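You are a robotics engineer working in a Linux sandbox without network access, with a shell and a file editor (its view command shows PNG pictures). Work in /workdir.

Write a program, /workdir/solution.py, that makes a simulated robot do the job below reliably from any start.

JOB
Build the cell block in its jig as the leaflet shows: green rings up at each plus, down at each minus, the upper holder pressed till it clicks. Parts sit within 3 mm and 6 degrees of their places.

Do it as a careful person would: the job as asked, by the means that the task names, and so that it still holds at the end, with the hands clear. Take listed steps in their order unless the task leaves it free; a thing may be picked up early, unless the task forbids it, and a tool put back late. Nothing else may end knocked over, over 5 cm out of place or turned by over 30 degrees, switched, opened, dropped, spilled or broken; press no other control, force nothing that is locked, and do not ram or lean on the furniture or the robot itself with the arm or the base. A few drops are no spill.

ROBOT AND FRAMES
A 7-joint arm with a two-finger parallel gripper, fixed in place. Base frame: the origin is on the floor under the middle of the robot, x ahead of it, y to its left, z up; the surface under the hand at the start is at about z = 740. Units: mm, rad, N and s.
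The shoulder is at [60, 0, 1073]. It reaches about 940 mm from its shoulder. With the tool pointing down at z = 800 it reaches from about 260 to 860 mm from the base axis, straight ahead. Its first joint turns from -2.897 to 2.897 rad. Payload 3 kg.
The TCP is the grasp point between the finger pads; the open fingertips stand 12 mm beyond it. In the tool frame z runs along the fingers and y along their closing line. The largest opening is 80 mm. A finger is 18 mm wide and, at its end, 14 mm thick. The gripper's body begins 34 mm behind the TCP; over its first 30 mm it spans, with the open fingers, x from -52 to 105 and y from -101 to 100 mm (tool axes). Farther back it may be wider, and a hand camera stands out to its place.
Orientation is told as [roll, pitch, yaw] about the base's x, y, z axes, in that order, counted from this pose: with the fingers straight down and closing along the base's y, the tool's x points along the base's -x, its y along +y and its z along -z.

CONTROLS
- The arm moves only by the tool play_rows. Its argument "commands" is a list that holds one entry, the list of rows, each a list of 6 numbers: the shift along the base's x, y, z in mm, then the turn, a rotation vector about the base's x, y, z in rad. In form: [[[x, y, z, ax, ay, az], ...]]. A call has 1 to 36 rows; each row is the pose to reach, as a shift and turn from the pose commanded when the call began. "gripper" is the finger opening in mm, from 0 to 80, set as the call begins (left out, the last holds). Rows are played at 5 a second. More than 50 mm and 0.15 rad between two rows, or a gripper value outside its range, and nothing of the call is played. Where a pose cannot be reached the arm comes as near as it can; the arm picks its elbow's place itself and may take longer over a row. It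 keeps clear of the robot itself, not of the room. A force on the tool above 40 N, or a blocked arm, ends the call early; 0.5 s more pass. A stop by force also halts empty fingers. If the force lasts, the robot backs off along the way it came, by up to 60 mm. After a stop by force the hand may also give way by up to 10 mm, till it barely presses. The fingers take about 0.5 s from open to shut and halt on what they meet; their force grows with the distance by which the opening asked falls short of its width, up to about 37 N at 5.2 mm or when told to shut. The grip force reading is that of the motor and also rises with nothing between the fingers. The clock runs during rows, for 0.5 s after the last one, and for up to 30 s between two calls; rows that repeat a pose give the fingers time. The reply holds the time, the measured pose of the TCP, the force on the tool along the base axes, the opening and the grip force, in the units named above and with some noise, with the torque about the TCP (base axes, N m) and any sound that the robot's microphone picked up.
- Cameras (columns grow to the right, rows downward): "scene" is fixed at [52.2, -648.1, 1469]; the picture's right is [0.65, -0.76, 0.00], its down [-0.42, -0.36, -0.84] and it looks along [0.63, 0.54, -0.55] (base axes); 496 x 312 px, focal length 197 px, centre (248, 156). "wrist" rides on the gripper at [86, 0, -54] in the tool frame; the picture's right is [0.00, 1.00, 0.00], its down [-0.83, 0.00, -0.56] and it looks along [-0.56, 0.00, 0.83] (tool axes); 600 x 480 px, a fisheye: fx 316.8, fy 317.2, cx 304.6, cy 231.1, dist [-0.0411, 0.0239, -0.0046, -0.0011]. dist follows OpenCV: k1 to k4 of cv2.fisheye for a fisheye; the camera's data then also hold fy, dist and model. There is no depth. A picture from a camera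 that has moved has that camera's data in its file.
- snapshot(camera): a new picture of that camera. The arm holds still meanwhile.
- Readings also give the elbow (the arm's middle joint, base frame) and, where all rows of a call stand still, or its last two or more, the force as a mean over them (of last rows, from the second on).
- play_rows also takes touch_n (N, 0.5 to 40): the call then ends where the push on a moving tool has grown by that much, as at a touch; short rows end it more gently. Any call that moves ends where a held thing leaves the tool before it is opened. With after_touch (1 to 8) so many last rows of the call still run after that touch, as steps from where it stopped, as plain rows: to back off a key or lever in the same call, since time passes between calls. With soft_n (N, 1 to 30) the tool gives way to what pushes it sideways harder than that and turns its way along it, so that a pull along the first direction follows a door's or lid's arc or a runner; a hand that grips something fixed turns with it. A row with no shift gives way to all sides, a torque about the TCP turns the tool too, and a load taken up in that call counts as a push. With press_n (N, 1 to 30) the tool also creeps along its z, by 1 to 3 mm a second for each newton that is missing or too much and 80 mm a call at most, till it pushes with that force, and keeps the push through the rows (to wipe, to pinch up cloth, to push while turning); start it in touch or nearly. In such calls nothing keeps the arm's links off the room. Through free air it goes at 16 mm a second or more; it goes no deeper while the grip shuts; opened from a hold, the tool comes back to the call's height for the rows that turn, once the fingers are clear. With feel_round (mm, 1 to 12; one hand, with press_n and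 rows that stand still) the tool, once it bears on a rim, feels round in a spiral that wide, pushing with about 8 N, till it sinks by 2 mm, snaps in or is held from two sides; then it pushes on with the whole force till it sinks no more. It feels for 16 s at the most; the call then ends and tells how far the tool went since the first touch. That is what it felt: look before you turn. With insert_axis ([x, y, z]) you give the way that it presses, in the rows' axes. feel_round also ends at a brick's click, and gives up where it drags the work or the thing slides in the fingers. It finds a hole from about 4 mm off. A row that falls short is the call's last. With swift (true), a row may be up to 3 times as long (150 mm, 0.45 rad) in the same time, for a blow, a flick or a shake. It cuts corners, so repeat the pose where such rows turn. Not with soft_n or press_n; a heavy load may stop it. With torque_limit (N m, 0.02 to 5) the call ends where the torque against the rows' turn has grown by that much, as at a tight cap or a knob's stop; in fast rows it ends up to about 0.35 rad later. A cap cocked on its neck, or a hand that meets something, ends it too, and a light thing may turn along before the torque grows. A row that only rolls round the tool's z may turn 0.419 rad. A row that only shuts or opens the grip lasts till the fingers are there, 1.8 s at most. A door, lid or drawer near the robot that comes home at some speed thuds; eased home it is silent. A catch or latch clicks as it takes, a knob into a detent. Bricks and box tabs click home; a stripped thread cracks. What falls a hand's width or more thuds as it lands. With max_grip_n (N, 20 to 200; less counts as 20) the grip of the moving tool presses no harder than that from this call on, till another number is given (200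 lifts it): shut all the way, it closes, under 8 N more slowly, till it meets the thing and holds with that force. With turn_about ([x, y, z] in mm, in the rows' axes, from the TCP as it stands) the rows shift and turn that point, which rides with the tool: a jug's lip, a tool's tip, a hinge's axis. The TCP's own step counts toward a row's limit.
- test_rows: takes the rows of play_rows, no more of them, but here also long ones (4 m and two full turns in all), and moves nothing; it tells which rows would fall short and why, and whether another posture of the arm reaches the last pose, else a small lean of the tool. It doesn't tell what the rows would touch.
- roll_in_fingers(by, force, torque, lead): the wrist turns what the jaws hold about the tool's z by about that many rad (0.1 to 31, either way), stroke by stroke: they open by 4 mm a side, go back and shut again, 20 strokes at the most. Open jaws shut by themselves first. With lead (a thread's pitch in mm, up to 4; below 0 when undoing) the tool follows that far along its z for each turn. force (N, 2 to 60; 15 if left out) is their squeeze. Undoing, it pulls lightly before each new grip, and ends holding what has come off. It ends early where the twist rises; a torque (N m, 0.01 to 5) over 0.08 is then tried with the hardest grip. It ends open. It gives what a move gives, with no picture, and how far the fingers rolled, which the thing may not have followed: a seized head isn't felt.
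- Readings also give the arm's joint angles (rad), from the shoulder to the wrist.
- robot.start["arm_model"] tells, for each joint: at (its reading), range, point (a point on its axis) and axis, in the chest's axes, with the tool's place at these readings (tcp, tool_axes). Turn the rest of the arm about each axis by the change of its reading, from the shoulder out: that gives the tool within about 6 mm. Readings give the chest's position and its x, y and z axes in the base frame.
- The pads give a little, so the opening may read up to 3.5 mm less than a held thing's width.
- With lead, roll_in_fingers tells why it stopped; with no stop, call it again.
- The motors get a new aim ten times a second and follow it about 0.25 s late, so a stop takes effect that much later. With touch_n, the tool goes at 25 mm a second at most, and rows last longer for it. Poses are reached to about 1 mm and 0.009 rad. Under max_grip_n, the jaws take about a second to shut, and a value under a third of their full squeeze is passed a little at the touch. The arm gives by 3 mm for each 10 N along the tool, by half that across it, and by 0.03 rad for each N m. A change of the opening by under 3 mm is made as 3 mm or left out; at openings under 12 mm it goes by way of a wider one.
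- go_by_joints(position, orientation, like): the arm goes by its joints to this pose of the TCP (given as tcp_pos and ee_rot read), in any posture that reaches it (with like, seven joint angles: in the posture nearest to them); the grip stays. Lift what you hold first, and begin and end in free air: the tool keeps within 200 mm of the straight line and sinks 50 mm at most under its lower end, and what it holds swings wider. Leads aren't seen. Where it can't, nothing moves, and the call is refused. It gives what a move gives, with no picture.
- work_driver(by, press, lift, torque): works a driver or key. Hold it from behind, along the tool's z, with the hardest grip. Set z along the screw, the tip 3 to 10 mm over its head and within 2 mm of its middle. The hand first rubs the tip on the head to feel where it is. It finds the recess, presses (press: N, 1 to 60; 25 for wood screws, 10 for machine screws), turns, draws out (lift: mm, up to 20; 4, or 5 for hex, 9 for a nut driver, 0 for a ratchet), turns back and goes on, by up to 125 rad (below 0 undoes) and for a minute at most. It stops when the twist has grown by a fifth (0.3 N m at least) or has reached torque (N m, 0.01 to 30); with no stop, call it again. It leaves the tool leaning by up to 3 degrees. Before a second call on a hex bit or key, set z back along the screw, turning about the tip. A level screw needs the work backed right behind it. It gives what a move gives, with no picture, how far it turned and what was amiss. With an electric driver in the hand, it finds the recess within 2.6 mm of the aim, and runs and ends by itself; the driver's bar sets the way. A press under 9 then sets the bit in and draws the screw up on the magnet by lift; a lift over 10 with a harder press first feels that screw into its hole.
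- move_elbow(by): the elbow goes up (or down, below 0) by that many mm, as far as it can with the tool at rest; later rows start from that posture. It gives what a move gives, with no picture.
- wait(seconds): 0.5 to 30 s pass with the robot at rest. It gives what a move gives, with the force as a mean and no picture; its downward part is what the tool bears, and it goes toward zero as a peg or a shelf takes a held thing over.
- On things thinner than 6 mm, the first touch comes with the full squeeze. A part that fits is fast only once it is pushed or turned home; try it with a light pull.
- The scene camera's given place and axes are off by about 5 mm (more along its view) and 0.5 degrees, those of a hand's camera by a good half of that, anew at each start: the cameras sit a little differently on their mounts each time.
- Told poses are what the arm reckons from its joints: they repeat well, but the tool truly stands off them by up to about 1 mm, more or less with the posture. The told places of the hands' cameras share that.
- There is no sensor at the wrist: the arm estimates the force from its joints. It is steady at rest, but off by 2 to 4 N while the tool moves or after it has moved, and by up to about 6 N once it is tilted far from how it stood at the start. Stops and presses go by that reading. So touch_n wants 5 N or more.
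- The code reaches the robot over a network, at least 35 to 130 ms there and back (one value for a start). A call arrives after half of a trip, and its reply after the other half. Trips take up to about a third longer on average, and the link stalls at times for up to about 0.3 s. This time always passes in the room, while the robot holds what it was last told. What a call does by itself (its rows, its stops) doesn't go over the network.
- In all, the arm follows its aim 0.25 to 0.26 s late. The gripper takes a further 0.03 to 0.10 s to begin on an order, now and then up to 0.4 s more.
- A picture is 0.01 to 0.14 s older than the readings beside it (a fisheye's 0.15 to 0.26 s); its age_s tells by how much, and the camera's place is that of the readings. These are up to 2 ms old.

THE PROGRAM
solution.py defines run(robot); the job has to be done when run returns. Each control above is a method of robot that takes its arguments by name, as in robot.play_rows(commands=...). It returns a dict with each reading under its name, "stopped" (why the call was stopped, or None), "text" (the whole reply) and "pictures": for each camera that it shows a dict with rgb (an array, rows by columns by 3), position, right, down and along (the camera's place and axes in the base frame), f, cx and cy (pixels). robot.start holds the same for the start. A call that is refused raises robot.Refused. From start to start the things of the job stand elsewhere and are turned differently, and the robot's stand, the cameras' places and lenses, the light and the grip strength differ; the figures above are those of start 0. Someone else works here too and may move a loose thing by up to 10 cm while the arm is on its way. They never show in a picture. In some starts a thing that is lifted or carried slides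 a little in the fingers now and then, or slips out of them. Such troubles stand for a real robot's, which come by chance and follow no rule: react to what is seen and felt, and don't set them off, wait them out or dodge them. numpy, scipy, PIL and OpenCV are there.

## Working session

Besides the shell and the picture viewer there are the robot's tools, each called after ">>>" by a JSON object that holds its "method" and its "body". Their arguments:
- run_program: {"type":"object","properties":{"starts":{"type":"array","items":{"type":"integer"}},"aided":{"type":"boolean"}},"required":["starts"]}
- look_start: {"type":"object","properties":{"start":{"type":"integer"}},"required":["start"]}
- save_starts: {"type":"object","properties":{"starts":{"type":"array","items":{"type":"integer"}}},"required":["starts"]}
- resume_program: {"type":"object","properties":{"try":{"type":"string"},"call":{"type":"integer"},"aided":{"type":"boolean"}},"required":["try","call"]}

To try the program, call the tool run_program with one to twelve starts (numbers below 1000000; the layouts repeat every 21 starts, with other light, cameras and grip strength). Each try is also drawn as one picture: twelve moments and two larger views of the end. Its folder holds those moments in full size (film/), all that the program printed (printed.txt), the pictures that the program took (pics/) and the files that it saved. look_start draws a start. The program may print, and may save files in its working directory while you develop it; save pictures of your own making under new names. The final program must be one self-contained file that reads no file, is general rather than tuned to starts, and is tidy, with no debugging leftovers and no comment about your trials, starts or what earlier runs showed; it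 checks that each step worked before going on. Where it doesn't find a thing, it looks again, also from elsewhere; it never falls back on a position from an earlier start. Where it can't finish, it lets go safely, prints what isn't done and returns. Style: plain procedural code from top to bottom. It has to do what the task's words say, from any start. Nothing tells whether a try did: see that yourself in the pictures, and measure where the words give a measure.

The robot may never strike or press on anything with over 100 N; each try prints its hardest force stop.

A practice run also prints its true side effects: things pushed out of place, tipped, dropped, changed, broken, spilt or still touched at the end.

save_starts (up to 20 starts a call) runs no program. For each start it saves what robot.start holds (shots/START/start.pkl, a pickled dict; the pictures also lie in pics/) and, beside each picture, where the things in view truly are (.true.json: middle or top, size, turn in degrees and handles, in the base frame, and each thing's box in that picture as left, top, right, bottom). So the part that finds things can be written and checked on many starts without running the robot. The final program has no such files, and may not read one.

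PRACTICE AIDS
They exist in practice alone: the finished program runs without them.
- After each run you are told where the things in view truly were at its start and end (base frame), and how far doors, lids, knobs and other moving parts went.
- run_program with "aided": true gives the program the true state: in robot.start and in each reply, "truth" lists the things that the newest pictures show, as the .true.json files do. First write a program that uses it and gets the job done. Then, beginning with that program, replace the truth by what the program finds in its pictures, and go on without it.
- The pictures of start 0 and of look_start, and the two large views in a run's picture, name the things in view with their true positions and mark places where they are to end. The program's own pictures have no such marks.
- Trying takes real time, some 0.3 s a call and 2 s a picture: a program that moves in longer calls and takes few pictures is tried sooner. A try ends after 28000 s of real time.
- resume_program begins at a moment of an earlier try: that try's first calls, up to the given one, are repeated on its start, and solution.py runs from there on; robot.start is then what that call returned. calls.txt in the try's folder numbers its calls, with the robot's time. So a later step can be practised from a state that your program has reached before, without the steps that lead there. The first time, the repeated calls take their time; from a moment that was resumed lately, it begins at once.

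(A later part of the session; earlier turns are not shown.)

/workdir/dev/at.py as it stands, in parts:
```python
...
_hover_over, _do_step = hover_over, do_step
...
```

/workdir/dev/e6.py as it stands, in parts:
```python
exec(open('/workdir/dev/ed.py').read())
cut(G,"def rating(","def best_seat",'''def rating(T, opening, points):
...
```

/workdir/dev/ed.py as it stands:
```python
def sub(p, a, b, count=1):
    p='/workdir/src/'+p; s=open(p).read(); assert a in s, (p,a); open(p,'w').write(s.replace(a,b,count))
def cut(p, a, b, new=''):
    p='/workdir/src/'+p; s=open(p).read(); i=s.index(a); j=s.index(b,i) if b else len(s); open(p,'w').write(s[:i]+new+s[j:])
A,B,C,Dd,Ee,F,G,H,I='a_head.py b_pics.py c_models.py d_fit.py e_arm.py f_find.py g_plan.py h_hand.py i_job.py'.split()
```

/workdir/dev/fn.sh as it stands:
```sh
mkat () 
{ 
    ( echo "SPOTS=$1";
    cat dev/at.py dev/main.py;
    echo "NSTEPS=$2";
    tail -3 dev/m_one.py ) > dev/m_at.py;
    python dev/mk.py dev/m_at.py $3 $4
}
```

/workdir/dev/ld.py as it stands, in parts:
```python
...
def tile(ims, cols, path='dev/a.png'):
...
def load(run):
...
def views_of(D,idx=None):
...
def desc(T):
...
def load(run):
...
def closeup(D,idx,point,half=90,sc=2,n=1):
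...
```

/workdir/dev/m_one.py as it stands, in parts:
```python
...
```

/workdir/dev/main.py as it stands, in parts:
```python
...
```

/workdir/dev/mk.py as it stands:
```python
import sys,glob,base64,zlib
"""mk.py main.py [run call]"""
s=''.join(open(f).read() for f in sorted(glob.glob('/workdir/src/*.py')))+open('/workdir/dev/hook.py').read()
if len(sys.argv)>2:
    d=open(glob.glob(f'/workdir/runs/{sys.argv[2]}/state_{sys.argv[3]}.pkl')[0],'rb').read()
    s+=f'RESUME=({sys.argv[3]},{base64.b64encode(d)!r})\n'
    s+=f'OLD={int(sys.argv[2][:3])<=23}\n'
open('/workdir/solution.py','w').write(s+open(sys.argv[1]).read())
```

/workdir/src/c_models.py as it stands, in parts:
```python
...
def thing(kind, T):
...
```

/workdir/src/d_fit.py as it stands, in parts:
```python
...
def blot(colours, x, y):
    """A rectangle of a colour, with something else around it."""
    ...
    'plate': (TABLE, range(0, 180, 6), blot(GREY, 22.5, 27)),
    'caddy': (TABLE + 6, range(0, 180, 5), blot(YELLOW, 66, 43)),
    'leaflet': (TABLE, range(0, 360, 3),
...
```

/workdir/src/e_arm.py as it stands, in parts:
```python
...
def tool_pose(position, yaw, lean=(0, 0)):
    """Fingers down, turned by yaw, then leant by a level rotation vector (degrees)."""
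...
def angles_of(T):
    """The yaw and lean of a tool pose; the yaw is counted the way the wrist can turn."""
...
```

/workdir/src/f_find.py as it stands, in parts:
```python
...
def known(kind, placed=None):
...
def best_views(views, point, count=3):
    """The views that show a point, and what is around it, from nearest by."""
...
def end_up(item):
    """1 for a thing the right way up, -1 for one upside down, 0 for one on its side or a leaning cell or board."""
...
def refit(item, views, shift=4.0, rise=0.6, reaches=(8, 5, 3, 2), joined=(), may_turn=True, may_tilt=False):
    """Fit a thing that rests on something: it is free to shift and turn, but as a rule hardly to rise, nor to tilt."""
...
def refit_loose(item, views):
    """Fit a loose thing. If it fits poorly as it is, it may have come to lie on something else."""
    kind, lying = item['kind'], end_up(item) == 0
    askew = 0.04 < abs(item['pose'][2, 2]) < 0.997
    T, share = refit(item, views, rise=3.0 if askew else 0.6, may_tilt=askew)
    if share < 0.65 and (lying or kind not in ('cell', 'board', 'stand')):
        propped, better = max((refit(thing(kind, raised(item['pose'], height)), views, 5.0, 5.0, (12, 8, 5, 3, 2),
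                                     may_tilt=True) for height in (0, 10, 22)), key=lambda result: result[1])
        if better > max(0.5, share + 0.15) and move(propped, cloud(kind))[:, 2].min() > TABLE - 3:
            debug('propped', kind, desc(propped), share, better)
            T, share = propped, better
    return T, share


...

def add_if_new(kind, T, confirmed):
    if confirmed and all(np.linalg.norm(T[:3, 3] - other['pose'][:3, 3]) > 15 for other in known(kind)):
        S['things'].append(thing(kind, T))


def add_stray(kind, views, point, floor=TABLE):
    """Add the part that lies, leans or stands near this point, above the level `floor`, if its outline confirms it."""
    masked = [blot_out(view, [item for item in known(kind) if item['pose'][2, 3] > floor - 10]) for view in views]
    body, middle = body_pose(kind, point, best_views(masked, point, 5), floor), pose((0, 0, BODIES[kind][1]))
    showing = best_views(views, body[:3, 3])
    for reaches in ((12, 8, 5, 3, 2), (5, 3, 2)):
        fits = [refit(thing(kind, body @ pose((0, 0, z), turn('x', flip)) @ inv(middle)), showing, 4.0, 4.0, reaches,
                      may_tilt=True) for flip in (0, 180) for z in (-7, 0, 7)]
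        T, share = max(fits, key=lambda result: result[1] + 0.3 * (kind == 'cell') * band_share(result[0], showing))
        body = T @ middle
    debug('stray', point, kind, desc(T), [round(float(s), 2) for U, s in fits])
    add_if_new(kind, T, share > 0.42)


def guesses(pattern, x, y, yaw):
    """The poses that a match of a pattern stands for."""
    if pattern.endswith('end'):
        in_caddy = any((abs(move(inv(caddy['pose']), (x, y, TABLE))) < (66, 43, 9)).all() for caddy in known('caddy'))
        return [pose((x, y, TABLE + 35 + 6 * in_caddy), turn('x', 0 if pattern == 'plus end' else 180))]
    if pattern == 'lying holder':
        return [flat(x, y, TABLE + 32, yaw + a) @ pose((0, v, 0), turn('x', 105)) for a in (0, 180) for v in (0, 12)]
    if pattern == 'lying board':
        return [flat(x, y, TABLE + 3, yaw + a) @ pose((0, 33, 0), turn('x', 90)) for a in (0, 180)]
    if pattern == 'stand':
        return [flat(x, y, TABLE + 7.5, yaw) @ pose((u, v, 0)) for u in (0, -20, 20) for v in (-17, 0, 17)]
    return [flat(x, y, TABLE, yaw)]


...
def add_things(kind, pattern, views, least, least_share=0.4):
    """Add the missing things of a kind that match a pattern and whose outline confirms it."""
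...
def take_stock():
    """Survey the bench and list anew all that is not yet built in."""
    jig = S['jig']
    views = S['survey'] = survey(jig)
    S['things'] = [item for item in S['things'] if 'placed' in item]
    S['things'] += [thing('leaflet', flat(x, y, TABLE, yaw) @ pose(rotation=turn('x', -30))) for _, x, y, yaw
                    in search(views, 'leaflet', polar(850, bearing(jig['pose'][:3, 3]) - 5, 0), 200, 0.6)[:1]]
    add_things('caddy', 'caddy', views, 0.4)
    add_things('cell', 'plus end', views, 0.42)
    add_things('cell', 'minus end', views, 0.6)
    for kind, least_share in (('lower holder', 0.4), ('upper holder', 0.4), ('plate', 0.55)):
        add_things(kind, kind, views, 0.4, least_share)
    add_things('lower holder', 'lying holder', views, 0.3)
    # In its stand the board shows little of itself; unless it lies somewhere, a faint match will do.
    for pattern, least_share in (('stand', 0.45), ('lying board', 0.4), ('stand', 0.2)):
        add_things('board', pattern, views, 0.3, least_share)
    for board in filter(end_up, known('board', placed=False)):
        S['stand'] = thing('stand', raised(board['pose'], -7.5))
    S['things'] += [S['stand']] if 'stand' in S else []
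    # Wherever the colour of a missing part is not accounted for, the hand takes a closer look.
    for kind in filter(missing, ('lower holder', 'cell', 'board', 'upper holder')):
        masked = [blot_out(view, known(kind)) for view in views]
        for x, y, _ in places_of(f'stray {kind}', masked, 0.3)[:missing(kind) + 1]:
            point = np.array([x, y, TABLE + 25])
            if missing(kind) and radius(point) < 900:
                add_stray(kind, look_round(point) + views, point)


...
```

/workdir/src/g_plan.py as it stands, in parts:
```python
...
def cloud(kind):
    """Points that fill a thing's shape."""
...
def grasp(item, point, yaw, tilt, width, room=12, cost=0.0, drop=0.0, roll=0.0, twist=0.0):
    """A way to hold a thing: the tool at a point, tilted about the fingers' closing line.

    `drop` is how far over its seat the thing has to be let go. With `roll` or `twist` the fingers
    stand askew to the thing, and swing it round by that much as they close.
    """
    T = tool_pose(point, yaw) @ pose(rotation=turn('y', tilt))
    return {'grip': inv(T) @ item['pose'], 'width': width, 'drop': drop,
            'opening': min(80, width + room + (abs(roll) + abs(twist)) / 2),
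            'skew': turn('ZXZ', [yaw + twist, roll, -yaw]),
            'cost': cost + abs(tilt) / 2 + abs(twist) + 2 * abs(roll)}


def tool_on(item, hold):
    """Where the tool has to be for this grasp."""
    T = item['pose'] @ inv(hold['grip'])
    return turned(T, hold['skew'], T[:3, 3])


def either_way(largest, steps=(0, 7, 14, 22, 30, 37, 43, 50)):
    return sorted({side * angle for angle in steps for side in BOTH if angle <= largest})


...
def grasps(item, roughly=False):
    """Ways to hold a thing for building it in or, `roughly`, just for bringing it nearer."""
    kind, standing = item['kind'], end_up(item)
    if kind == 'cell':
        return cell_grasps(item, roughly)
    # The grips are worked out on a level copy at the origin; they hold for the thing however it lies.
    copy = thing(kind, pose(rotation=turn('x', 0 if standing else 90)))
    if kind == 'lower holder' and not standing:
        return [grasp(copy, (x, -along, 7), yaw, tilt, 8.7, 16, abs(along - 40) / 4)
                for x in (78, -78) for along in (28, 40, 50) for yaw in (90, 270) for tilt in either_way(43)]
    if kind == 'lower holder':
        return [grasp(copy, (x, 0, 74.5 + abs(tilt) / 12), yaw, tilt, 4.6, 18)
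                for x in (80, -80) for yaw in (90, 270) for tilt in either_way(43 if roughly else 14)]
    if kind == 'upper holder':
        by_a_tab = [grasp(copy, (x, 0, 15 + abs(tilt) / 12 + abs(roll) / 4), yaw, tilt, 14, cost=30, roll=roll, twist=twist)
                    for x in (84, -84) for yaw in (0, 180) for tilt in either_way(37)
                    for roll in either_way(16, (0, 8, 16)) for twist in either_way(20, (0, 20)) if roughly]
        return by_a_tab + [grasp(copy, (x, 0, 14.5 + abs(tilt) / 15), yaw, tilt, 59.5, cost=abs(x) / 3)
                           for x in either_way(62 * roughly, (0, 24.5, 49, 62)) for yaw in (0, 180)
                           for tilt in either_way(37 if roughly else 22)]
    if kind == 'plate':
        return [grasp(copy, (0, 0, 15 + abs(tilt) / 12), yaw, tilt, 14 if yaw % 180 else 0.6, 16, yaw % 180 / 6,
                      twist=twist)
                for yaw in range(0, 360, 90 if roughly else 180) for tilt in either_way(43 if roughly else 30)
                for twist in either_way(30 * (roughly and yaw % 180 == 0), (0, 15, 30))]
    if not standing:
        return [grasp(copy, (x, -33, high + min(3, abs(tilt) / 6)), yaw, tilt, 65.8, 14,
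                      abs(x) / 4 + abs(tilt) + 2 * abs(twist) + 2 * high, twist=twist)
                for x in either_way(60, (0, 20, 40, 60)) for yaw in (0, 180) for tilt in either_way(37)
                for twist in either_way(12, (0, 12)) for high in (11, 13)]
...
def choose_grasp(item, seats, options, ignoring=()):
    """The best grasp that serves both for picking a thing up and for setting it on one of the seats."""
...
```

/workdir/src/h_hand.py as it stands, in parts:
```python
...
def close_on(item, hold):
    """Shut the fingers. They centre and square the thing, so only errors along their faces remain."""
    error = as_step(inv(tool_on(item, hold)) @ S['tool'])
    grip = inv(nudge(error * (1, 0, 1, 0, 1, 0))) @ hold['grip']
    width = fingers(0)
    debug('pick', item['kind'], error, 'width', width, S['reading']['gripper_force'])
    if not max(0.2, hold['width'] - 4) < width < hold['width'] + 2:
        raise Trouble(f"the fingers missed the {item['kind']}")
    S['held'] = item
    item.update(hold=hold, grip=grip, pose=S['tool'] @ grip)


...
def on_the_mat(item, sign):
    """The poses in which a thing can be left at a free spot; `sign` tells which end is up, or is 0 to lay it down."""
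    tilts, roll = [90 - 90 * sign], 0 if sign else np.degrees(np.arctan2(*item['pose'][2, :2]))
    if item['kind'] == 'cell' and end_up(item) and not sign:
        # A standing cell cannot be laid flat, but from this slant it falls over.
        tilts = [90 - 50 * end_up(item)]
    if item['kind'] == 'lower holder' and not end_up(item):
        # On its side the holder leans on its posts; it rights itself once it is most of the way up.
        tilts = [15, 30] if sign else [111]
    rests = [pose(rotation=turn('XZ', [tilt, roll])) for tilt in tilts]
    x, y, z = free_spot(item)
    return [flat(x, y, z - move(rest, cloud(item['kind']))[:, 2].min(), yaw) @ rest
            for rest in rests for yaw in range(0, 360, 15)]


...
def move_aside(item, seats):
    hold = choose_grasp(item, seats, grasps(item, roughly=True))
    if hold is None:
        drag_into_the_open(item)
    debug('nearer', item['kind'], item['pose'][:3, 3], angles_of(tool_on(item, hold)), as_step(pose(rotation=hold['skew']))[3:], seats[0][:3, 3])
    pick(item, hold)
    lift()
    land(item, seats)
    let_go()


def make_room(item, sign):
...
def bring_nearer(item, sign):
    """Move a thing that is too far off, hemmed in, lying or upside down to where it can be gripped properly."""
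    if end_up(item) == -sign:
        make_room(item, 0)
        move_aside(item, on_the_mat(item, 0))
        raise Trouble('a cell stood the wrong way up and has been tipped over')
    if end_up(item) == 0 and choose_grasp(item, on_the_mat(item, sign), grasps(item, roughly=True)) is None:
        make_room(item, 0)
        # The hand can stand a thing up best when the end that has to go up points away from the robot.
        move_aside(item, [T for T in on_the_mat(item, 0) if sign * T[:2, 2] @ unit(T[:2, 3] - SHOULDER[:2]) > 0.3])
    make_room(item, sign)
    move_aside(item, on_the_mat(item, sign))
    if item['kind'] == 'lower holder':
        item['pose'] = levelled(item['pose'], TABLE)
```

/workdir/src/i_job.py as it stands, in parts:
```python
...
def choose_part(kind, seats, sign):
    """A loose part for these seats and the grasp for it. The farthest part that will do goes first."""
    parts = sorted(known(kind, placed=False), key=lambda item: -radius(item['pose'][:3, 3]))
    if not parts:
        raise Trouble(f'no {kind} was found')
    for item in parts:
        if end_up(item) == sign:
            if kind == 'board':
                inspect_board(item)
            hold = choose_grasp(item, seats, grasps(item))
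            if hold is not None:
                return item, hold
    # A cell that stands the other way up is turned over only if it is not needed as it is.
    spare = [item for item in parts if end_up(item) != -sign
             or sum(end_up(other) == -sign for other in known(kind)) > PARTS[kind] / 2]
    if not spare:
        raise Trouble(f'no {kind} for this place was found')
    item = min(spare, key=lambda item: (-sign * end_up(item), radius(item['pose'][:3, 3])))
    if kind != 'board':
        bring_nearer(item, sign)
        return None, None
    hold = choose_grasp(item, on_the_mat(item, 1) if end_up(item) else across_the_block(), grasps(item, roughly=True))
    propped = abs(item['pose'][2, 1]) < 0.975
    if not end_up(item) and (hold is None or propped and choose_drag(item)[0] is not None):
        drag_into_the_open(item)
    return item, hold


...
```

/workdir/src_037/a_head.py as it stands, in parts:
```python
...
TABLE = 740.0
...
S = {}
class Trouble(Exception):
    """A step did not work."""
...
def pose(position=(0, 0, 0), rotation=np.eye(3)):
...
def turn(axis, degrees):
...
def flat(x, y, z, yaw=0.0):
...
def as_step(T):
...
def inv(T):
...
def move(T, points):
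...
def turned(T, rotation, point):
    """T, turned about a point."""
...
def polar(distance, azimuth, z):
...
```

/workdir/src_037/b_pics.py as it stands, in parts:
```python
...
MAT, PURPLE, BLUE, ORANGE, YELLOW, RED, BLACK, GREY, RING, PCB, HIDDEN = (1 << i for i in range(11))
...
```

>>> {"method": "resume_program", "body": {"try": "037_start58", "call": 828}}

```text
start 58: the program ran to its end; ended at 2738 s after 522 calls; force stops 0; side effects: none; picture: runs/042_start58/film.png
truly, at the start (base frame, mm): black lower holder middle [729.0, 205.0, 776.0], turned 70.0 degrees; green sensing board middle [719.0, 525.0, 781.0], turned 3.0 degrees; banded cell middle [846.0, -150.0, 775.0], turned -70.0 degrees; banded cell middle [540.0, -213.0, 775.0], turned 101.0 degrees; banded cell middle [711.0, -264.0, 781.0], turned 116.0 degrees; banded cell middle [665.0, -266.0, 781.0], turned 69.0 degrees; banded cell middle [779.0, -136.0, 775.0], turned 82.0 degrees; banded cell middle [623.0, 267.0, 775.0], turned 136.0 degrees; banded cell middle [662.0, -174.0, 781.0], turned -119.0 degrees; banded cell middle [739.0, 339.0, 781.0], turned -160.0 degrees; banded cell middle [807.0, 439.0, 775.0], turned 57.0 degrees; banded cell middle [553.0, 378.0, 775.0], turned -70.0 degrees; banded cell middle [688.0, 379.0, 781.0], turned 59.0 degrees; banded cell middle [727.0, 430.0, 781.0], turned 12.0 degrees; tabbed nickel plate middle [651.0, -400.0, 750.0], turned -165.0 degrees; tabbed nickel plate middle [912.0, -197.0, 750.0], turned 85.0 degrees
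truly, at the end (base frame, mm): black lower holder middle [594.0, 99.0, 786.0], turned 90.0 degrees; banded cell middle [577.0, 62.0, 787.0], turned 132.0 degrees; banded cell middle [612.0, 38.0, 787.0], turned -169.0 degrees; banded cell middle [612.0, 62.0, 787.0], turned 113.0 degrees; banded cell middle [577.0, 38.0, 787.0], turned -146.0 degrees; tabbed nickel plate middle [595.0, 149.0, 835.0], turned -90.0 degrees; tabbed nickel plate middle [595.0, 100.0, 835.0], turned -90.0 degrees; tabbed nickel plate middle [370.0, 220.0, 749.0], turned 157.0 degrees; blue upper holder middle [595.0, 99.0, 821.0], turned 90.0 degrees; yellow cell caddy middle [710.0, 382.0, 752.0], turned -82.0 degrees; leaflet middle [966.0, 150.0, 873.0], turned -93.0 degrees; yellow cell caddy middle [686.0, -219.0, 752.0], turned -88.0 degrees
 gripped and has been dragged into the open
nickel plate 3: the plate could not be gripped and has been dragged into the open
nickel plate 3: the plate is not where it was
nickel plate 3: the plate could not be gripped and has been dragged into the open
nickel plate 3: no plate for this place was found
nickel plate 3: the plate could not be gripped and has been dragged into the open
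nickel plate 3: no plate for this place was found
Stopped: gave up on the nickel plate 3. Not done: nickel plate 3
```

```bash
cd /workdir && grep -v -E 'CHECKPOINT|straight|locate|settled|base|grip' runs/042_start58/full.txt | cut -c1-190 | head -70
```

```text
[828 p-1] STEP nickel plate 1
[830 p0] PART plate [ 651.16 -398.75  740.04] [15.54  0.    0.  ] [-0.  0. 15.]
[838 p2] pick plate [0.22 0.6  0.   0.17 0.   0.1 ] width 1.0 33.3
[840 p2] FORCED DROP plate (20, 10, 25)
nickel plate 1: the plate was dropped on purpose
[868 p14] placed [ 3.76  3.35 -0.02] [ 0.    0.   -1.93] 0.26
[868 p14] stray [594.78 149.83 832.11] plate [605.18 81.69 829.07 yaw -65.33 tilt 1.07 0.38] [0.9, 0.9, 0.9, 0.9, 0.9, 0.9]
[868 p14] STEP nickel plate 1
[870 p15] PART plate [605.18  81.69 829.07] [114.68  -0.38   1.07] [ 0. -0. 15.]
[879 p17] pick plate [-0.51 -0.15  0.26  0.16 -0.07 -0.09] width 1.0 33.0
[889 p18] down [-0.2  -0.12 -0.21  0.03  0.11 -0.02] [-0.9, 0.5, 1.3]
[893 p19] placed [0.49 1.71 0.35] [ 0.    0.   -0.09] 0.94
[893 p19] STEP nickel plate 2
[895 p20] nearer plate [ 911.74 -195.51  740.42] [174.86  -3.32 -36.85] [0. 0. 0.] [484.92 364.75 740.  ]
[902 p22] pick plate [ 0.29 -0.11 -0.73  0.11 -0.22 -0.07] width 13.4 33.2
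[908 p22] landed [-0.61 -0.47  0.35  0.29 -0.11 -0.23] [0.5, -2.1, 2.7]
[910 p22] PART plate [484.92 364.75 740.  ] [-15.   0.   0.] [-0.  0. 15.]
[917 p24] pick plate [ 0.38  0.06 -0.48  0.11 -0.23  0.04] width 1.0 33.2
[919 p24] FORCED DROP plate (60, 40, -20)
nickel plate 2: the plate was dropped on purpose
[943 p33] STEP nickel plate 2
[945 p34] PART plate [822.47  61.8  739.82] [ 12.21   2.96 -13.68] [ 0.    0.   16.17]
[952 p36] pick plate [-0.09 -0.06  0.05  0.11 -0.04 -0.02] width 1.0 32.9
[962 p37] down [-0.18  0.07 -0.79  0.04 -0.06  0.24] [-0.7, 0.1, 2.4]
[966 p38] placed [0.44 1.54 0.85] [ 0.    0.   -0.02] 0.95
[966 p38] STEP nickel plate 3
[968 p39] nearer plate [ 888.   -292.35  739.63] [173.9   -3.93 -36.79] [0. 0. 0.] [484.82 364.87 740.  ]
[979 p41] pick plate [-0.01 -0.49  0.2   0.25 -0.22 -0.19] width 13.4 33.3
[985 p41] landed [-0.64 -0.96 -0.33  0.27 -0.06 -0.14] [-0.6, -1.3, 4.2]
[987 p41] PART plate [484.82 364.87 740.  ] [165.   0.   0.] [ 0. -0. 15.]
[998 p43] pick plate [ 0.42  0.1  -0.35  0.23  0.    0.15] width 1.0 32.7
[1000 p43] FORCED DROP plate (-95, -30, 30)
[1001 p43] >> None {'heard': 'thud'} [564.8, 195.3, 920.3]
nickel plate 3: the plate was dropped on purpose
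[1028 p55] placed [0. 0. 0.] [0. 0. 0.] 0.0
[1028 p55] stray [594.62  51.7  832.11] plate [557.86 31.54 816.98 yaw -93.59 tilt 15.04 -51.68] [0.34, 0.39, 0.0, 0.32, 0.37, 0.0]
[1028 p55] stray [595.   100.69 833.08] plate [581.42 120.01 861.92 yaw 122.20 tilt -51.23 -22.99] [0.0, 0.38, 0.51, 0.0, 0.78, 0.43]
[1028 p55] STEP nickel plate 3
[1030 p56] drag plate [579.23 119.09 908.26 yaw 180.00 tilt 0.00 0.00] [-68.94  57.85   0.  ]
[1032 p56] touch [578.80 118.80 903.00 yaw 179.83 tilt 0.11 -0.11] [-1.0, 0.0, 1.2]
[1033 p56] dragged [509.90 177.60 865.60 yaw 179.89 tilt 0.11 -0.11] [-0.9, -0.5, 0.7]
[1062 p68] placed [0. 0. 0.] [0. 0. 0.] 0.0
[1062 p68] stray [594.88  51.8  832.11] plate [552.26 19.24 810.72 yaw -2.85 tilt 25.09 2.20] [0.3, 0.39, 0.4, 0.39, 0.39, 0.32]
[1062 p68] stray [595.36 100.85 833.02] plate [587.45 120.76 860.28 yaw 124.15 tilt 50.01 26.93] [0.0, 0.43, 0.51, 0.0, 0.44, 0.49]
[1062 p68] STEP nickel plate 3
[1064 p69] nearer plate [587.45 120.76 860.28] [120.9   36.57  12.41] [0. 0. 0.] [484.83 364.86 775.13]
nickel plate 3: the plate is not where it was
[1093 p82] placed [0. 0. 0.] [0. 0. 0.] 0.0
[1093 p82] stray [594.59  51.71 832.11] plate [567.64 15.95 802.37 yaw -1.15 tilt 9.86 -20.12] [0.48, 0.5, 0.38, 0.48, 0.38, 0.38]
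[1093 p82] STEP nickel plate 3
[1095 p83] drag plate [568.11 15.10 834.22 yaw -90.00 tilt 0.00 0.00] [ -0. -90.   0.]
[1097 p83] touch [568.60 15.00 828.00 yaw -89.99 tilt 0.00 -0.11] [-1.1, -0.3, 1.7]
[1098 p83] dragged [568.90 -75.10 795.00 yaw -89.99 tilt 0.00 -0.11] [-1.2, -0.3, -0.2]
[1119 p92] propped plate [371.91 224.29 756.75 yaw 73.40 tilt 27.22 4.83] 0.37 0.54
[1125 p95] placed [0. 0. 0.] [ 0.  0. -0.] 0.0
[1125 p95] stray [594.53  51.44 832.11] plate [557.50 30.01 819.31 yaw -92.75 tilt 18.21 -49.92] [0.29, 0.42, 0.32, 0.29, 0.39, 0.34]
[1125 p95] STEP nickel plate 3
[1127 p96] drag plate [558.26 27.88 853.12 yaw 180.00 tilt 0.00 0.00] [-88.63 -15.63   0.  ]
[1129 p96] touch [557.30 28.60 846.90 yaw 179.89 tilt -0.00 -0.11] [-1.3, -0.1, 0.3]
[1130 p96] dragged [469.20 11.70 801.80 yaw 179.89 tilt -0.00 -0.11] [-0.1, 0.9, -0.5]
[1157 p108] placed [0. 0. 0.] [ 0.  0. -0.] 0.0
[1157 p108] stray [594.63  51.87 832.11] plate [563.43 18.68 803.58 yaw 3.04 tilt -25.56 4.89] [0.42, 0.4, 0.29, 0.46, 0.43, 0.27]
[1157 p108] STEP nickel plate 3
[1159 p109] drag plate [560.86 16.21 838.63 yaw -120.00 tilt 7.41 12.84] [ -0. -90.   0.]
[1161 p109] touch [559.90 16.90 837.90 yaw -119.78 tilt 7.20 13.04] [-3.1, -0.3, 1.5]
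[1162 p109] dragged [560.60 -73.20 802.80 yaw -119.72 tilt 7.19 13.05] [-2.3, 1.3, 0.1]
[1189 p121] placed [0. 0. 0.] [0. 0. 0.] 0.0
[1189 p121] stray [594.65  51.68 832.11] plate [556.17 4.02 762.85 yaw -0.16 tilt 4.11 41.52] [0.68, 0.62, 0.73, 0.52, 0.64, 0.74]
[1189 p121] STEP nickel plate 3
[1191 p122] drag plate [556.40 -0.23 787.35 yaw -90.00 tilt 0.00 28.65] [ 15.63 -88.63   0.  ]
```

```bash
cd /workdir && grep -v -E 'CHECKPOINT|straight|locate|settled|base|grip' runs/042_start58/full.txt | cut -c1-190 | tail -n +71 | grep -E 'stray|propped' | head -20; cat > dev/t85.py <<'E'
exec(open('dev/ld.py').read())
D=load('042_start58')
ims=closeup(D,range(44,56),(370,220,750),40,5,3)+closeup(D,range(83,95),(370,220,750),40,5,2)
tile(ims,5)
E
python dev/t85.py; ls runs/042_start58/*.pkl
```

```text
[1221 p134] stray [594.54  51.59 832.11] plate [557.71 35.11 815.00 yaw 89.54 tilt 16.09 -50.57] [0.35, 0.32, 0.29, 0.22, 0.3, 0.13]
[1221 p134] stray [594.89 100.49 833.1 ] plate [588.73 129.60 852.52 yaw 141.26 tilt 41.66 37.75] [0.25, 0.42, 0.0, 0.24, 0.31, 0.0]
[1252 p148] stray [594.58  51.58 832.11] plate [565.59 18.65 791.88 yaw -2.18 tilt 7.91 -33.31] [0.58, 0.46, 0.41, 0.42, 0.46, 0.47]
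[1284 p161] stray [595.27  51.58 832.11] plate [560.95 17.07 790.60 yaw 2.56 tilt 22.07 -5.07] [0.31, 0.45, 0.17, 0.29, 0.48, 0.31]
[1313 p174] stray [594.64  51.62 832.11] plate [560.52 18.46 820.25 yaw 0.20 tilt 1.26 -14.78] [0.0, 0.27, 0.27, 0.0, 0.24, 0.24]
[1313 p174] stray [595.06 100.64 833.14] plate [565.11 109.91 851.36 yaw 134.33 tilt -51.57 -20.63] [0.0, 0.22, 0.24, 0.0, 0.0, 0.15]
[1313 p174] stray [595.04 160.64 833.14] plate [560.88 167.76 859.17 yaw 140.12 tilt 48.11 20.34] [0.0, 0.0, 0.0, 0.0, 0.0, 0.0]
[1313 p174] stray [595.08  40.64 833.14] plate [562.40 17.98 799.54 yaw 2.80 tilt -25.13 4.68] [0.25, 0.45, 0.28, 0.45, 0.46, 0.28]
[1345 p187] stray [594.51  51.48 832.11] plate [559.48 18.90 822.71 yaw -0.78 tilt 8.09 -14.41] [0.0, 0.21, 0.25, 0.0, 0.18, 0.25]
[1345 p187] stray [594.9  100.41 833.09] plate [570.76 109.79 861.25 yaw 129.24 tilt -48.06 -17.05] [0.0, 0.29, 0.0, 0.0, 0.0, 0.15]
[1345 p187] stray [594.88 160.41 833.09] plate [560.72 167.53 859.11 yaw 140.12 tilt 48.11 20.34] [0.0, 0.0, 0.0, 0.0, 0.0, 0.0]
[1345 p187] stray [594.92  40.41 833.09] plate [553.70 18.49 798.24 yaw 8.83 tilt -15.56 30.70] [0.43, 0.39, 0.36, 0.45, 0.38, 0.4]
runs/042_start58/log.pkl
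runs/042_start58/state_1028.pkl
runs/042_start58/state_1062.pkl
runs/042_start58/state_1093.pkl
runs/042_start58/state_1125.pkl
runs/042_start58/state_1157.pkl
runs/042_start58/state_1189.pkl
runs/042_start58/state_1221.pkl
runs/042_start58/state_1252.pkl
runs/042_start58/state_1284.pkl
runs/042_start58/state_1313.pkl
runs/042_start58/state_1345.pkl
runs/042_start58/state_828.pkl
runs/042_start58/state_868.pkl
runs/042_start58/state_893.pkl
runs/042_start58/state_943.pkl
runs/042_start58/state_966.pkl
```

View /workdir/dev/a.png

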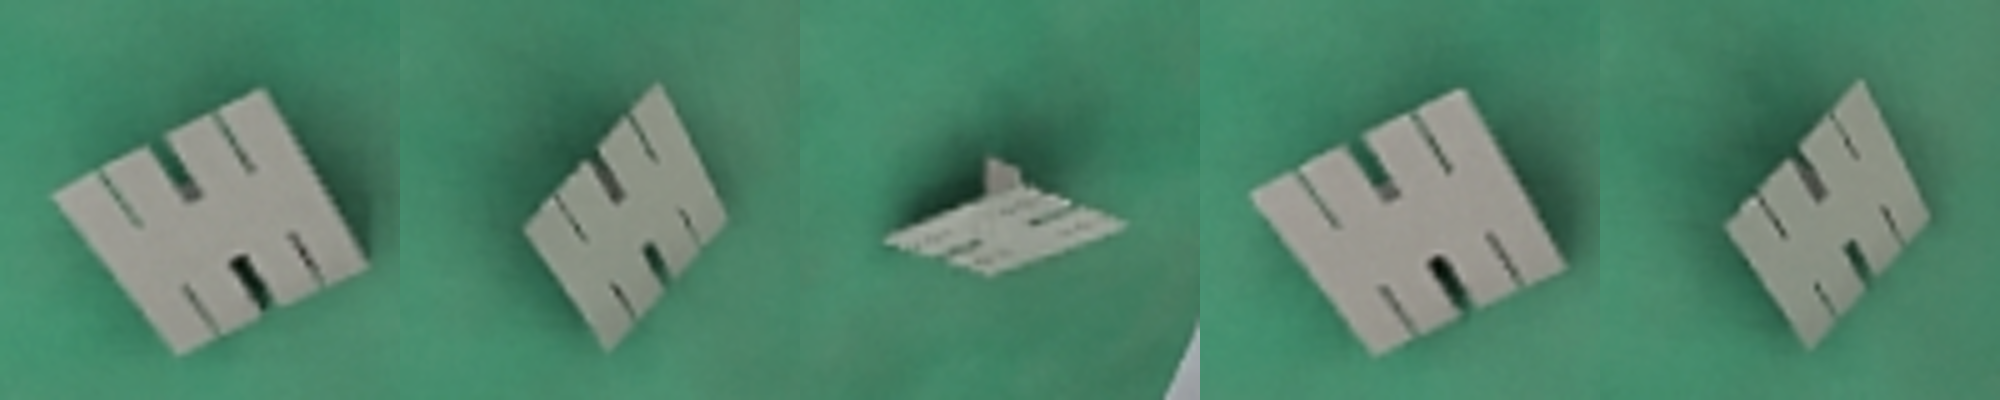

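```bash
cd /workdir && python - <<'E'
exec(open('/workdir/dev/ed.py').read())
sub(F,"""    add_if_new(kind, T, share > 0.42)
""","""    # With so much grey about, a plate has to match well and to lie about level.
    likely = share > 0.42 if kind != 'plate' else share > 0.65 and abs(T[2, 2]) > 0.75
    add_if_new(kind, T, likely and move(T, cloud(kind))[:, 2].min() > floor - 5)
""")
sub(F,"""    if pattern == 'stand':
        return [flat(x, y, TABLE + 7.5""","""    if pattern == 'upturned plate':
        return [flat(x, y, TABLE + 16, yaw + a) @ pose(rotation=turn('x', 143.5)) for a in (0, 90, 180, 270)]
    if pattern == 'stand':
        return [flat(x, y, TABLE + 7.5""")
sub(F,"""    for kind, least_share in (('lower holder', 0.4), ('upper holder', 0.4), ('plate', 0.55)):
        add_things(kind, kind, views, 0.4, least_share)
    add_things('lower holder', 'lying holder', views, 0.3)
""","""    add_things('upper holder', 'upper holder', views, 0.4)
    add_things('lower holder', 'lower holder', views, 0.4)
    add_things('lower holder', 'lying holder', views, 0.3)
    for pattern, least_share in (('plate', 0.75), ('upturned plate', 0.7), ('plate', 0.55)):
        add_things('plate', pattern, views, 0.4, least_share)
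""")
sub(F,"            T, share = propped, better\n","            T, share = propped, better - 0.1\n")
sub(F,"def add_if_new(kind, T, confirmed):\n    if confirmed and all(np.linalg.norm(T[:3, 3] - other['pose'][:3, 3]) > 15 for other in known(kind)):",
"def add_if_new(kind, T, confirmed):\n    apart = 15 if kind == 'cell' else 25\n    if confirmed and all(np.linalg.norm(T[:3, 3] - other['pose'][:3, 3]) > apart for other in known(kind)):")
sub(Dd,"""    'caddy': (TABLE""","""    'upturned plate': (TABLE + 16, range(0, 90, 6), blot(GREY, 22, 22)),
    'caddy': (TABLE""")
cut(G,"    T = tool_pose(point, yaw) @ pose(rotation=turn('y', tilt))\n    return {'grip'","def either_way",'''    T = tool_pose(point, yaw) @ pose(rotation=turn('y', tilt))
    return {'grip': inv(T) @ item['pose'], 'width': width, 'widest': width + 2 + abs(roll) / 4, 'drop': drop,
            'opening': min(80, width + room + (abs(roll) + abs(twist)) / 2),
            'skew': inv(T) @ turned(T, turn('ZXZ', [yaw + twist, roll, -yaw]), T[:3, 3]),
            'cost': cost + abs(tilt) / 2 + abs(twist) + 2 * abs(roll)}


def tool_on(item, hold):
    """Where the tool has to be for this grasp."""
    return item['pose'] @ inv(hold['grip']) @ hold['skew']


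''')
sub(G,"copy = thing(kind, pose(rotation=turn('x', 0 if standing else 90)))","copy = thing(kind, pose(rotation=turn('x', 0 if standing == 1 else 90)))")
sub(G,"""    if kind == 'plate':
        return [grasp(copy, (0, 0, 15""","""    if kind == 'plate' and standing != 1:
        return [grasp(copy, (0, 0, 29), yaw, tilt, 0.4, 10, roll=roll)
                for yaw in (0, 180) for tilt in either_way(22) for roll in either_way(54, (0, 24, 30, 36, 45, 54))]
    if kind == 'plate':
        return [grasp(copy, (0, 0, 15""")
sub(H,"< width < hold['width'] + 2:","< width < hold['widest']:")
sub(H,"""    if item['kind'] == 'lower holder' and not end_up(item):
        # On its side""","""    if item['kind'] == 'plate' and end_up(item) != 1:
        # Likewise a plate that is held by an edge falls on its face.
        tilts, roll = [65], 0
    if item['kind'] == 'lower holder' and not end_up(item):
        # On its side""")
sub(H,"""    if end_up(item) == -sign:
        make_room(item, 0)
        move_aside(item, on_the_mat(item, 0))
        raise Trouble('a cell stood the wrong way up and has been tipped over')""","""    if end_up(item) == -sign or item['kind'] == 'plate' and not end_up(item):
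        make_room(item, 0)
        move_aside(item, on_the_mat(item, 0))
        raise Trouble(f"a {item['kind']} was the wrong way up and has been tipped over")""")
sub(H,"as_step(pose(rotation=hold['skew']))[3:]","as_step(hold['skew'])[3:]")
sub(I,"""    spare = [item for item in parts if end_up(item) != -sign
             or sum(""","""    spare = [item for item in parts if end_up(item) != -sign or kind == 'plate'
             or kind == 'cell' and sum(""")
E
cat > dev/t87.py <<'E'
exec(open('dev/ld.py').read())
D=load('042_start58')
for n in (44,57,83,97):
    k=[i for i in range(n,n+20) if abs(D['pics'][i]['position'][2]-1074)<3][:9]
    S['things']=[t for t in D['pics'][k[0]]['things'] if 'placed' in t]; S['jig']=known('jig')[0]; V=S['survey']=views_of(D,k)
    for pattern, least_share in (('plate', 0.75), ('upturned plate', 0.7), ('plate', 0.55)):
        add_things('plate', pattern, V, 0.4, least_share); print(pattern,[(desc(t['pose']),t['pose'][2,:3],refit(t,best_views(V,t['pose'][:3,3]))[1]) for t in known('plate',False)])
it=known('plate',False)[0]; S['tried']=[]
for yaw in range(0,360,30):
  for r in (380,600,780):
    it['pose']=flat(*polar(r,30,756),yaw)@pose(rotation=turn('x',143.5))
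    seats=on_the_mat(it,0); h=choose_grasp(it,seats,grasps(it,True))
    print(yaw,r,h and (as_step(h['skew'])[3:].round(),angles_of(tool_on(it,h)).round()),end=' | ')
  print()
E
python dev/t87.py
```

```text
plate []
upturned plate [('[371.67 225.58 756.16 yaw -22.76 tilt -13.19 -30.43]', array([-0.01,  0.58, -0.82]), np.float64(0.9611650485436893))]
plate [('[371.67 225.58 756.16 yaw -22.76 tilt -13.19 -30.43]', array([-0.01,  0.58, -0.82]), np.float64(0.9611650485436893))]
plate []
upturned plate [('[371.75 225.30 756.61 yaw -22.70 tilt -13.12 -30.58]', array([-0.01,  0.58, -0.81]), np.float64(0.96))]
plate [('[371.75 225.30 756.61 yaw -22.70 tilt -13.12 -30.58]', array([-0.01,  0.58, -0.81]), np.float64(0.96))]
propped plate [371.91 224.29 756.75 yaw 73.40 tilt 27.22 4.83] 0.37 0.54
plate []
upturned plate [('[371.56 225.24 756.96 yaw -22.83 tilt -13.09 -30.59]', array([-0.  ,  0.58, -0.81]), np.float64(0.9514563106796117))]
plate [('[371.56 225.24 756.96 yaw -22.83 tilt -13.09 -30.59]', array([-0.  ,  0.58, -0.81]), np.float64(0.9514563106796117))]
plate []
upturned plate [('[371.77 225.41 756.33 yaw -22.76 tilt -13.06 -30.53]', array([-0.  ,  0.58, -0.81]), np.float64(0.95))]
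plate [('[371.77 225.41 756.33 yaw -22.76 tilt -13.06 -30.53]', array([-0.  ,  0.58, -0.81]), np.float64(0.95))]
0 380 (array([24.,  0.,  3.]), array([ 2., 29.,  7.])) | 0 600 None | 0 780 (array([24.,  0.,  0.]), array([ 0., 29.,  0.])) | 
30 380 (array([24.,  0.,  0.]), array([30., 26., 15.])) | 30 600 (array([50., -0., 20.]), array([ 30., -11.,  19.])) | 30 780 (array([24.,  0.,  0.]), array([30., 26., 15.])) | 
60 380 (array([24., -0., -3.]), array([58., 21., 22.])) | 60 600 (array([28., -0., 11.]), array([65., -8., 31.])) | 60 780 (array([ 28.,   0., -11.]), array([55., 31.,  8.])) | 
90 380 (array([24.,  0.,  0.]), array([90.,  0., 29.])) | 90 600 (array([24.,  0.,  0.]), array([90.,  0., 29.])) | 90 780 (array([ 42.,   0., -17.]), array([88., 22.,  8.])) | 
120 380 (array([24.,  0.,  0.]), array([120., -15.,  26.])) | 120 600 (array([24.,  0.,  0.]), array([120., -15.,  26.])) | 120 780 None | 
150 380 (array([24.,  0.,  0.]), array([150., -26.,  15.])) | 150 600 (array([24.,  0.,  0.]), array([150., -26.,  15.])) | 150 780 (array([-42.,   0.,  17.]), array([-28., -18., -15.])) | 
180 380 (array([-24.,  -0.,   0.]), array([ -0., -29.,   0.])) | 180 600 (array([-24.,  -0.,   0.]), array([ -0., -29.,   0.])) | 180 780 (array([-28.,   0.,  11.]), array([  5., -22., -23.])) | 
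210 380 (array([-24.,  -0.,   0.]), array([ 30., -26., -15.])) | 210 600 (array([-24.,  -0.,   0.]), array([ 30., -26., -15.])) | 210 780 (array([-24.,  -0.,   0.]), array([ 30., -26., -15.])) | 
240 380 (array([-24.,   0.,  -3.]), array([ 58., -21., -22.])) | 240 600 (array([-24.,  -0.,   0.]), array([ 60., -15., -26.])) | 240 780 (array([-24.,  -0.,   0.]), array([ 60., -15., -26.])) | 
270 380 (array([-28.,  -0., -11.]), array([ 85., -23., -22.])) | 270 600 (array([-23.,   0.,  -6.]), array([ 86., -15., -29.])) | 270 780 (array([-24.,  -0.,   0.]), array([ 90.,  -0., -29.])) | 
300 380 (array([-45.,  -0.,   0.]), array([120.,   4.,  -7.])) | 300 600 (array([45.,  0.,  0.]), array([-60.,   4.,  -7.])) | 300 780 (array([-30.,  -0.,   4.]), array([121.,  18., -17.])) | 
330 380 (array([28., -0., 11.]), array([-25.,  31.,   8.])) | 330 600 (array([-45.,   0.,  -5.]), array([149.,   4., -10.])) | 330 780 (array([24.,  0.,  0.]), array([-30.,  26., -15.])) | 
```

```bash
cd /workdir && (cat dev/m_one.py; cat <<'E'
_prep2=prepare
def prepare(robot):
    steps=_prep2(robot); S['things']=[t for t in S['things'] if 'placed' in t or t['kind']!=steps[0][1]]
    return steps
E
) > dev/m_forget.py; python dev/mk.py dev/m_forget.py 042_start58 1028
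```

```text
(no output)
```

>>> {"method": "resume_program", "body": {"try": "042_start58", "call": 1028}}

```text
start 58: the program ran to its end; ended at 2215 s after 91 calls; force stops 1, the hardest at 40 N; side effects: none; picture: runs/043_start58/film.png
truly, at the start (base frame, mm): black lower holder middle [729.0, 205.0, 776.0], turned 70.0 degrees; green sensing board middle [719.0, 525.0, 781.0], turned 3.0 degrees; banded cell middle [846.0, -150.0, 775.0], turned -70.0 degrees; banded cell middle [540.0, -213.0, 775.0], turned 101.0 degrees; banded cell middle [711.0, -264.0, 781.0], turned 116.0 degrees; banded cell middle [665.0, -266.0, 781.0], turned 69.0 degrees; banded cell middle [779.0, -136.0, 775.0], turned 82.0 degrees; banded cell middle [623.0, 267.0, 775.0], turned 136.0 degrees; banded cell middle [662.0, -174.0, 781.0], turned -119.0 degrees; banded cell middle [739.0, 339.0, 781.0], turned -160.0 degrees; banded cell middle [807.0, 439.0, 775.0], turned 57.0 degrees; banded cell middle [553.0, 378.0, 775.0], turned -70.0 degrees; banded cell middle [688.0, 379.0, 781.0], turned 59.0 degrees; banded cell middle [727.0, 430.0, 781.0], turned 12.0 degrees; tabbed nickel plate middle [651.0, -400.0, 750.0], turned -165.0 degrees; tabbed nickel plate middle [912.0, -197.0, 750.0], turned 85.0 degrees
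truly, at the end (base frame, mm): black lower holder middle [595.0, 99.0, 786.0], turned 90.0 degrees; banded cell middle [612.0, 38.0, 787.0], turned -169.0 degrees; banded cell middle [577.0, 38.0, 787.0], turned -146.0 degrees; tabbed nickel plate middle [595.0, 149.0, 835.0], turned -90.0 degrees; tabbed nickel plate middle [595.0, 100.0, 835.0], turned -90.0 degrees; tabbed nickel plate middle [595.0, 51.0, 835.0], turned -90.0 degrees; blue upper holder middle [595.0, 99.0, 821.0], turned 90.0 degrees; yellow cell caddy middle [686.0, -219.0, 752.0], turned -88.0 degrees; leaflet middle [966.0, 150.0, 873.0], turned -93.0 degrees; yellow cell caddy middle [710.0, 382.0, 752.0], turned -82.0 degrees
nickel plate 3: no plate was found
nickel plate 3: a plate was the wrong way up and has been tipped over
The cell block is built.
```

```bash
cd /workdir && grep -v -E 'CHECKPOINT|straight|settled|base|grip' runs/043_start58/full.txt | cut -c1-190 | head -50
```

```text
[1028 p-1] STEP nickel plate 3
nickel plate 3: no plate was found
[1053 p9] STEP nickel plate 3
[1055 p10] nearer plate [371.7  225.36 756.01] [-17.98  30.47  12.26] [27.82 -0.   11.24] [484.95 364.72 764.47]
[1057 p11] locate plate [ 0.68 -0.86  0.25] 0.94
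[1059 p12] locate plate [ 0.6   0.23 -0.52] 0.94
[1059 p12] locate plate [-0.54 -0.48  1.03] 0.93
[1062 p12] >> stopped in row 1: the force on the tool passed its limit at  {} [366.0, 204.8, 785.6]
[1062 p12] pick plate [-0.26  0.62 -0.09 -0.1   0.04  0.18] width 2.6 32.7
[1072 p12] landed [ 0.73 -0.66 -1.35  0.14 -0.14 -0.02] [-0.5, -0.3, 0.1]
nickel plate 3: a plate was the wrong way up and has been tipped over
[1097 p21] STEP nickel plate 3
[1099 p22] PART plate [472.17 366.81 740.31] [75.09  0.    0.  ] [-0.  0. 15.]
[1101 p23] locate plate [1.27 0.92 0.  ] 0.86
[1103 p24] locate plate [ 0.15  0.69 -0.53] 0.96
[1103 p24] locate plate [-0.15 -0.63  0.63] 0.85
[1106 p24] pick plate [ 0.1   0.02 -0.5   0.11 -0.11  0.22] width 1.0 33.1
[1112 p25] down [ 0.23 -0.12 -0.06 -0.06 -0.1   0.05] [-2.4, -0.4, 4.8]
[1116 p26] placed [0.45 1.06 0.46] [ 0.    0.   -0.15] 0.94
The cell block is built.
[1119 p26] END 2215.1
```

```bash
cd /workdir && grep -A1 CHECKPOINT runs/037_start72/full.txt | grep STEP | head -18; . dev/fn.sh; C=$(grep -A1 CHECKPOINT runs/037_start72/full.txt | grep 'STEP minus cell in the far row, column 6' | head -1 | sed 's/\[\([0-9]*\).*/\1/'); echo $C; mkat "[(-40,0,0),(20,-25,0),(50,30,0),(0,0,0),(10,10,30),(-20,15,20)]" 6 037_start72 $C
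```

```text
[30 p14] STEP lower holder
[49 p18] STEP plus cell in the far row, column 1
[73 p22] STEP plus cell in the far row, column 3
[98 p26] STEP plus cell in the far row, column 5
[120 p30] STEP plus cell in the near row, column 1
[142 p34] STEP plus cell in the near row, column 3
[162 p38] STEP plus cell in the near row, column 5
[193 p49] STEP plus cell in the near row, column 5
[225 p60] STEP plus cell in the near row, column 5
[246 p64] STEP minus cell in the far row, column 2
[268 p68] STEP minus cell in the far row, column 4
[289 p72] STEP minus cell in the far row, column 6
[314 p76] STEP minus cell in the near row, column 2
[335 p80] STEP minus cell in the near row, column 4
[400 p90] STEP minus cell in the near row, column 6
[437 p104] STEP minus cell in the near row, column 6
[474 p111] STEP board
[527 p127] STEP board
289
```

>>> {"method": "resume_program", "body": {"try": "037_start72", "call": 289}}

```text
start 72: the program ran to its end; ended at 2156 s after 688 calls; force stops 0; side effects: none; picture: runs/044_start72/film.png
truly, at the start (base frame, mm): black lower holder middle [732.0, 199.0, 776.0], turned -77.0 degrees; green sensing board middle [739.0, 525.0, 781.0], turned 21.0 degrees; banded cell middle [870.0, -182.0, 775.0], turned -3.0 degrees; banded cell middle [667.0, -211.0, 781.0], turned -33.0 degrees; banded cell middle [708.0, -262.0, 781.0], turned 108.0 degrees; banded cell middle [662.0, -257.0, 781.0], turned 61.0 degrees; banded cell middle [810.0, -81.0, 775.0], turned 173.0 degrees; banded cell middle [703.0, 340.0, 775.0], turned -9.0 degrees; banded cell middle [672.0, -165.0, 781.0], turned -127.0 degrees; banded cell middle [630.0, 345.0, 781.0], turned -176.0 degrees; banded cell middle [794.0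, 336.0, 775.0], turned -98.0 degrees; banded cell middle [597.0, 443.0, 781.0], turned -51.0 degrees; banded cell middle [591.0, 397.0, 781.0], turned 43.0 degrees; banded cell middle [643.0, 437.0, 781.0], turned -4.0 degrees; tabbed nickel plate middle [526.0, -131.0, 750.0], turned -135.0 degrees; tabbed nickel plate middle [580.0, -260.0, 750.0], turned 15.0 degrees
truly, at the end (base frame, mm): black lower holder middle [595.0, 100.0, 786.0], turned -90.0 degrees; green sensing board middle [739.0, 525.0, 781.0], turned 21.0 degrees; banded cell middle [614.0, 161.0, 787.0], turned 118.0 degrees; banded cell middle [577.0, 62.0, 787.0], turned -87.0 degrees; banded cell middle [613.0, 87.0, 787.0], turned -175.0 degrees; banded cell middle [577.0, 87.0, 787.0], turned 11.0 degrees; banded cell middle [613.0, 63.0, 787.0], turned -170.0 degrees; banded cell middle [578.0, 161.0, 787.0], turned -39.0 degrees; banded cell middle [578.0, 137.0, 787.0], turned -23.0 degrees; banded cell middle [595.0, 100.0, 801.0], turned -170.0 degrees; banded cell middle [613.0, 112.0, 787.0], turned -113.0 degrees; banded cell middle [578.0, 112.0, 787.0], turned -66.0 degrees; banded cell middle [613.0, 38.0, 787.0], turned 73.0 degrees; banded cell middle [613.0, 136.0, 787.0], turned 25.0 degrees; tabbed nickel plate middle [526.0, -131.0, 750.0], turned -135.0 degrees; tabbed nickel plate middle [580.0, -260.0, 750.0], turned 15.0 degrees
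r row, column 6: no cell was found
minus cell in the near row, column 6: no cell was found
minus cell in the near row, column 6: no cell was found
minus cell in the near row, column 6: no cell was found
minus cell in the near row, column 6: no cell was found
minus cell in the near row, column 6: no cell was found
minus cell in the near row, column 6: no cell was found
Stopped: gave up on the minus cell in the near row, column 6. Not done: minus cell in the near row, column 6; board; upper holder
```

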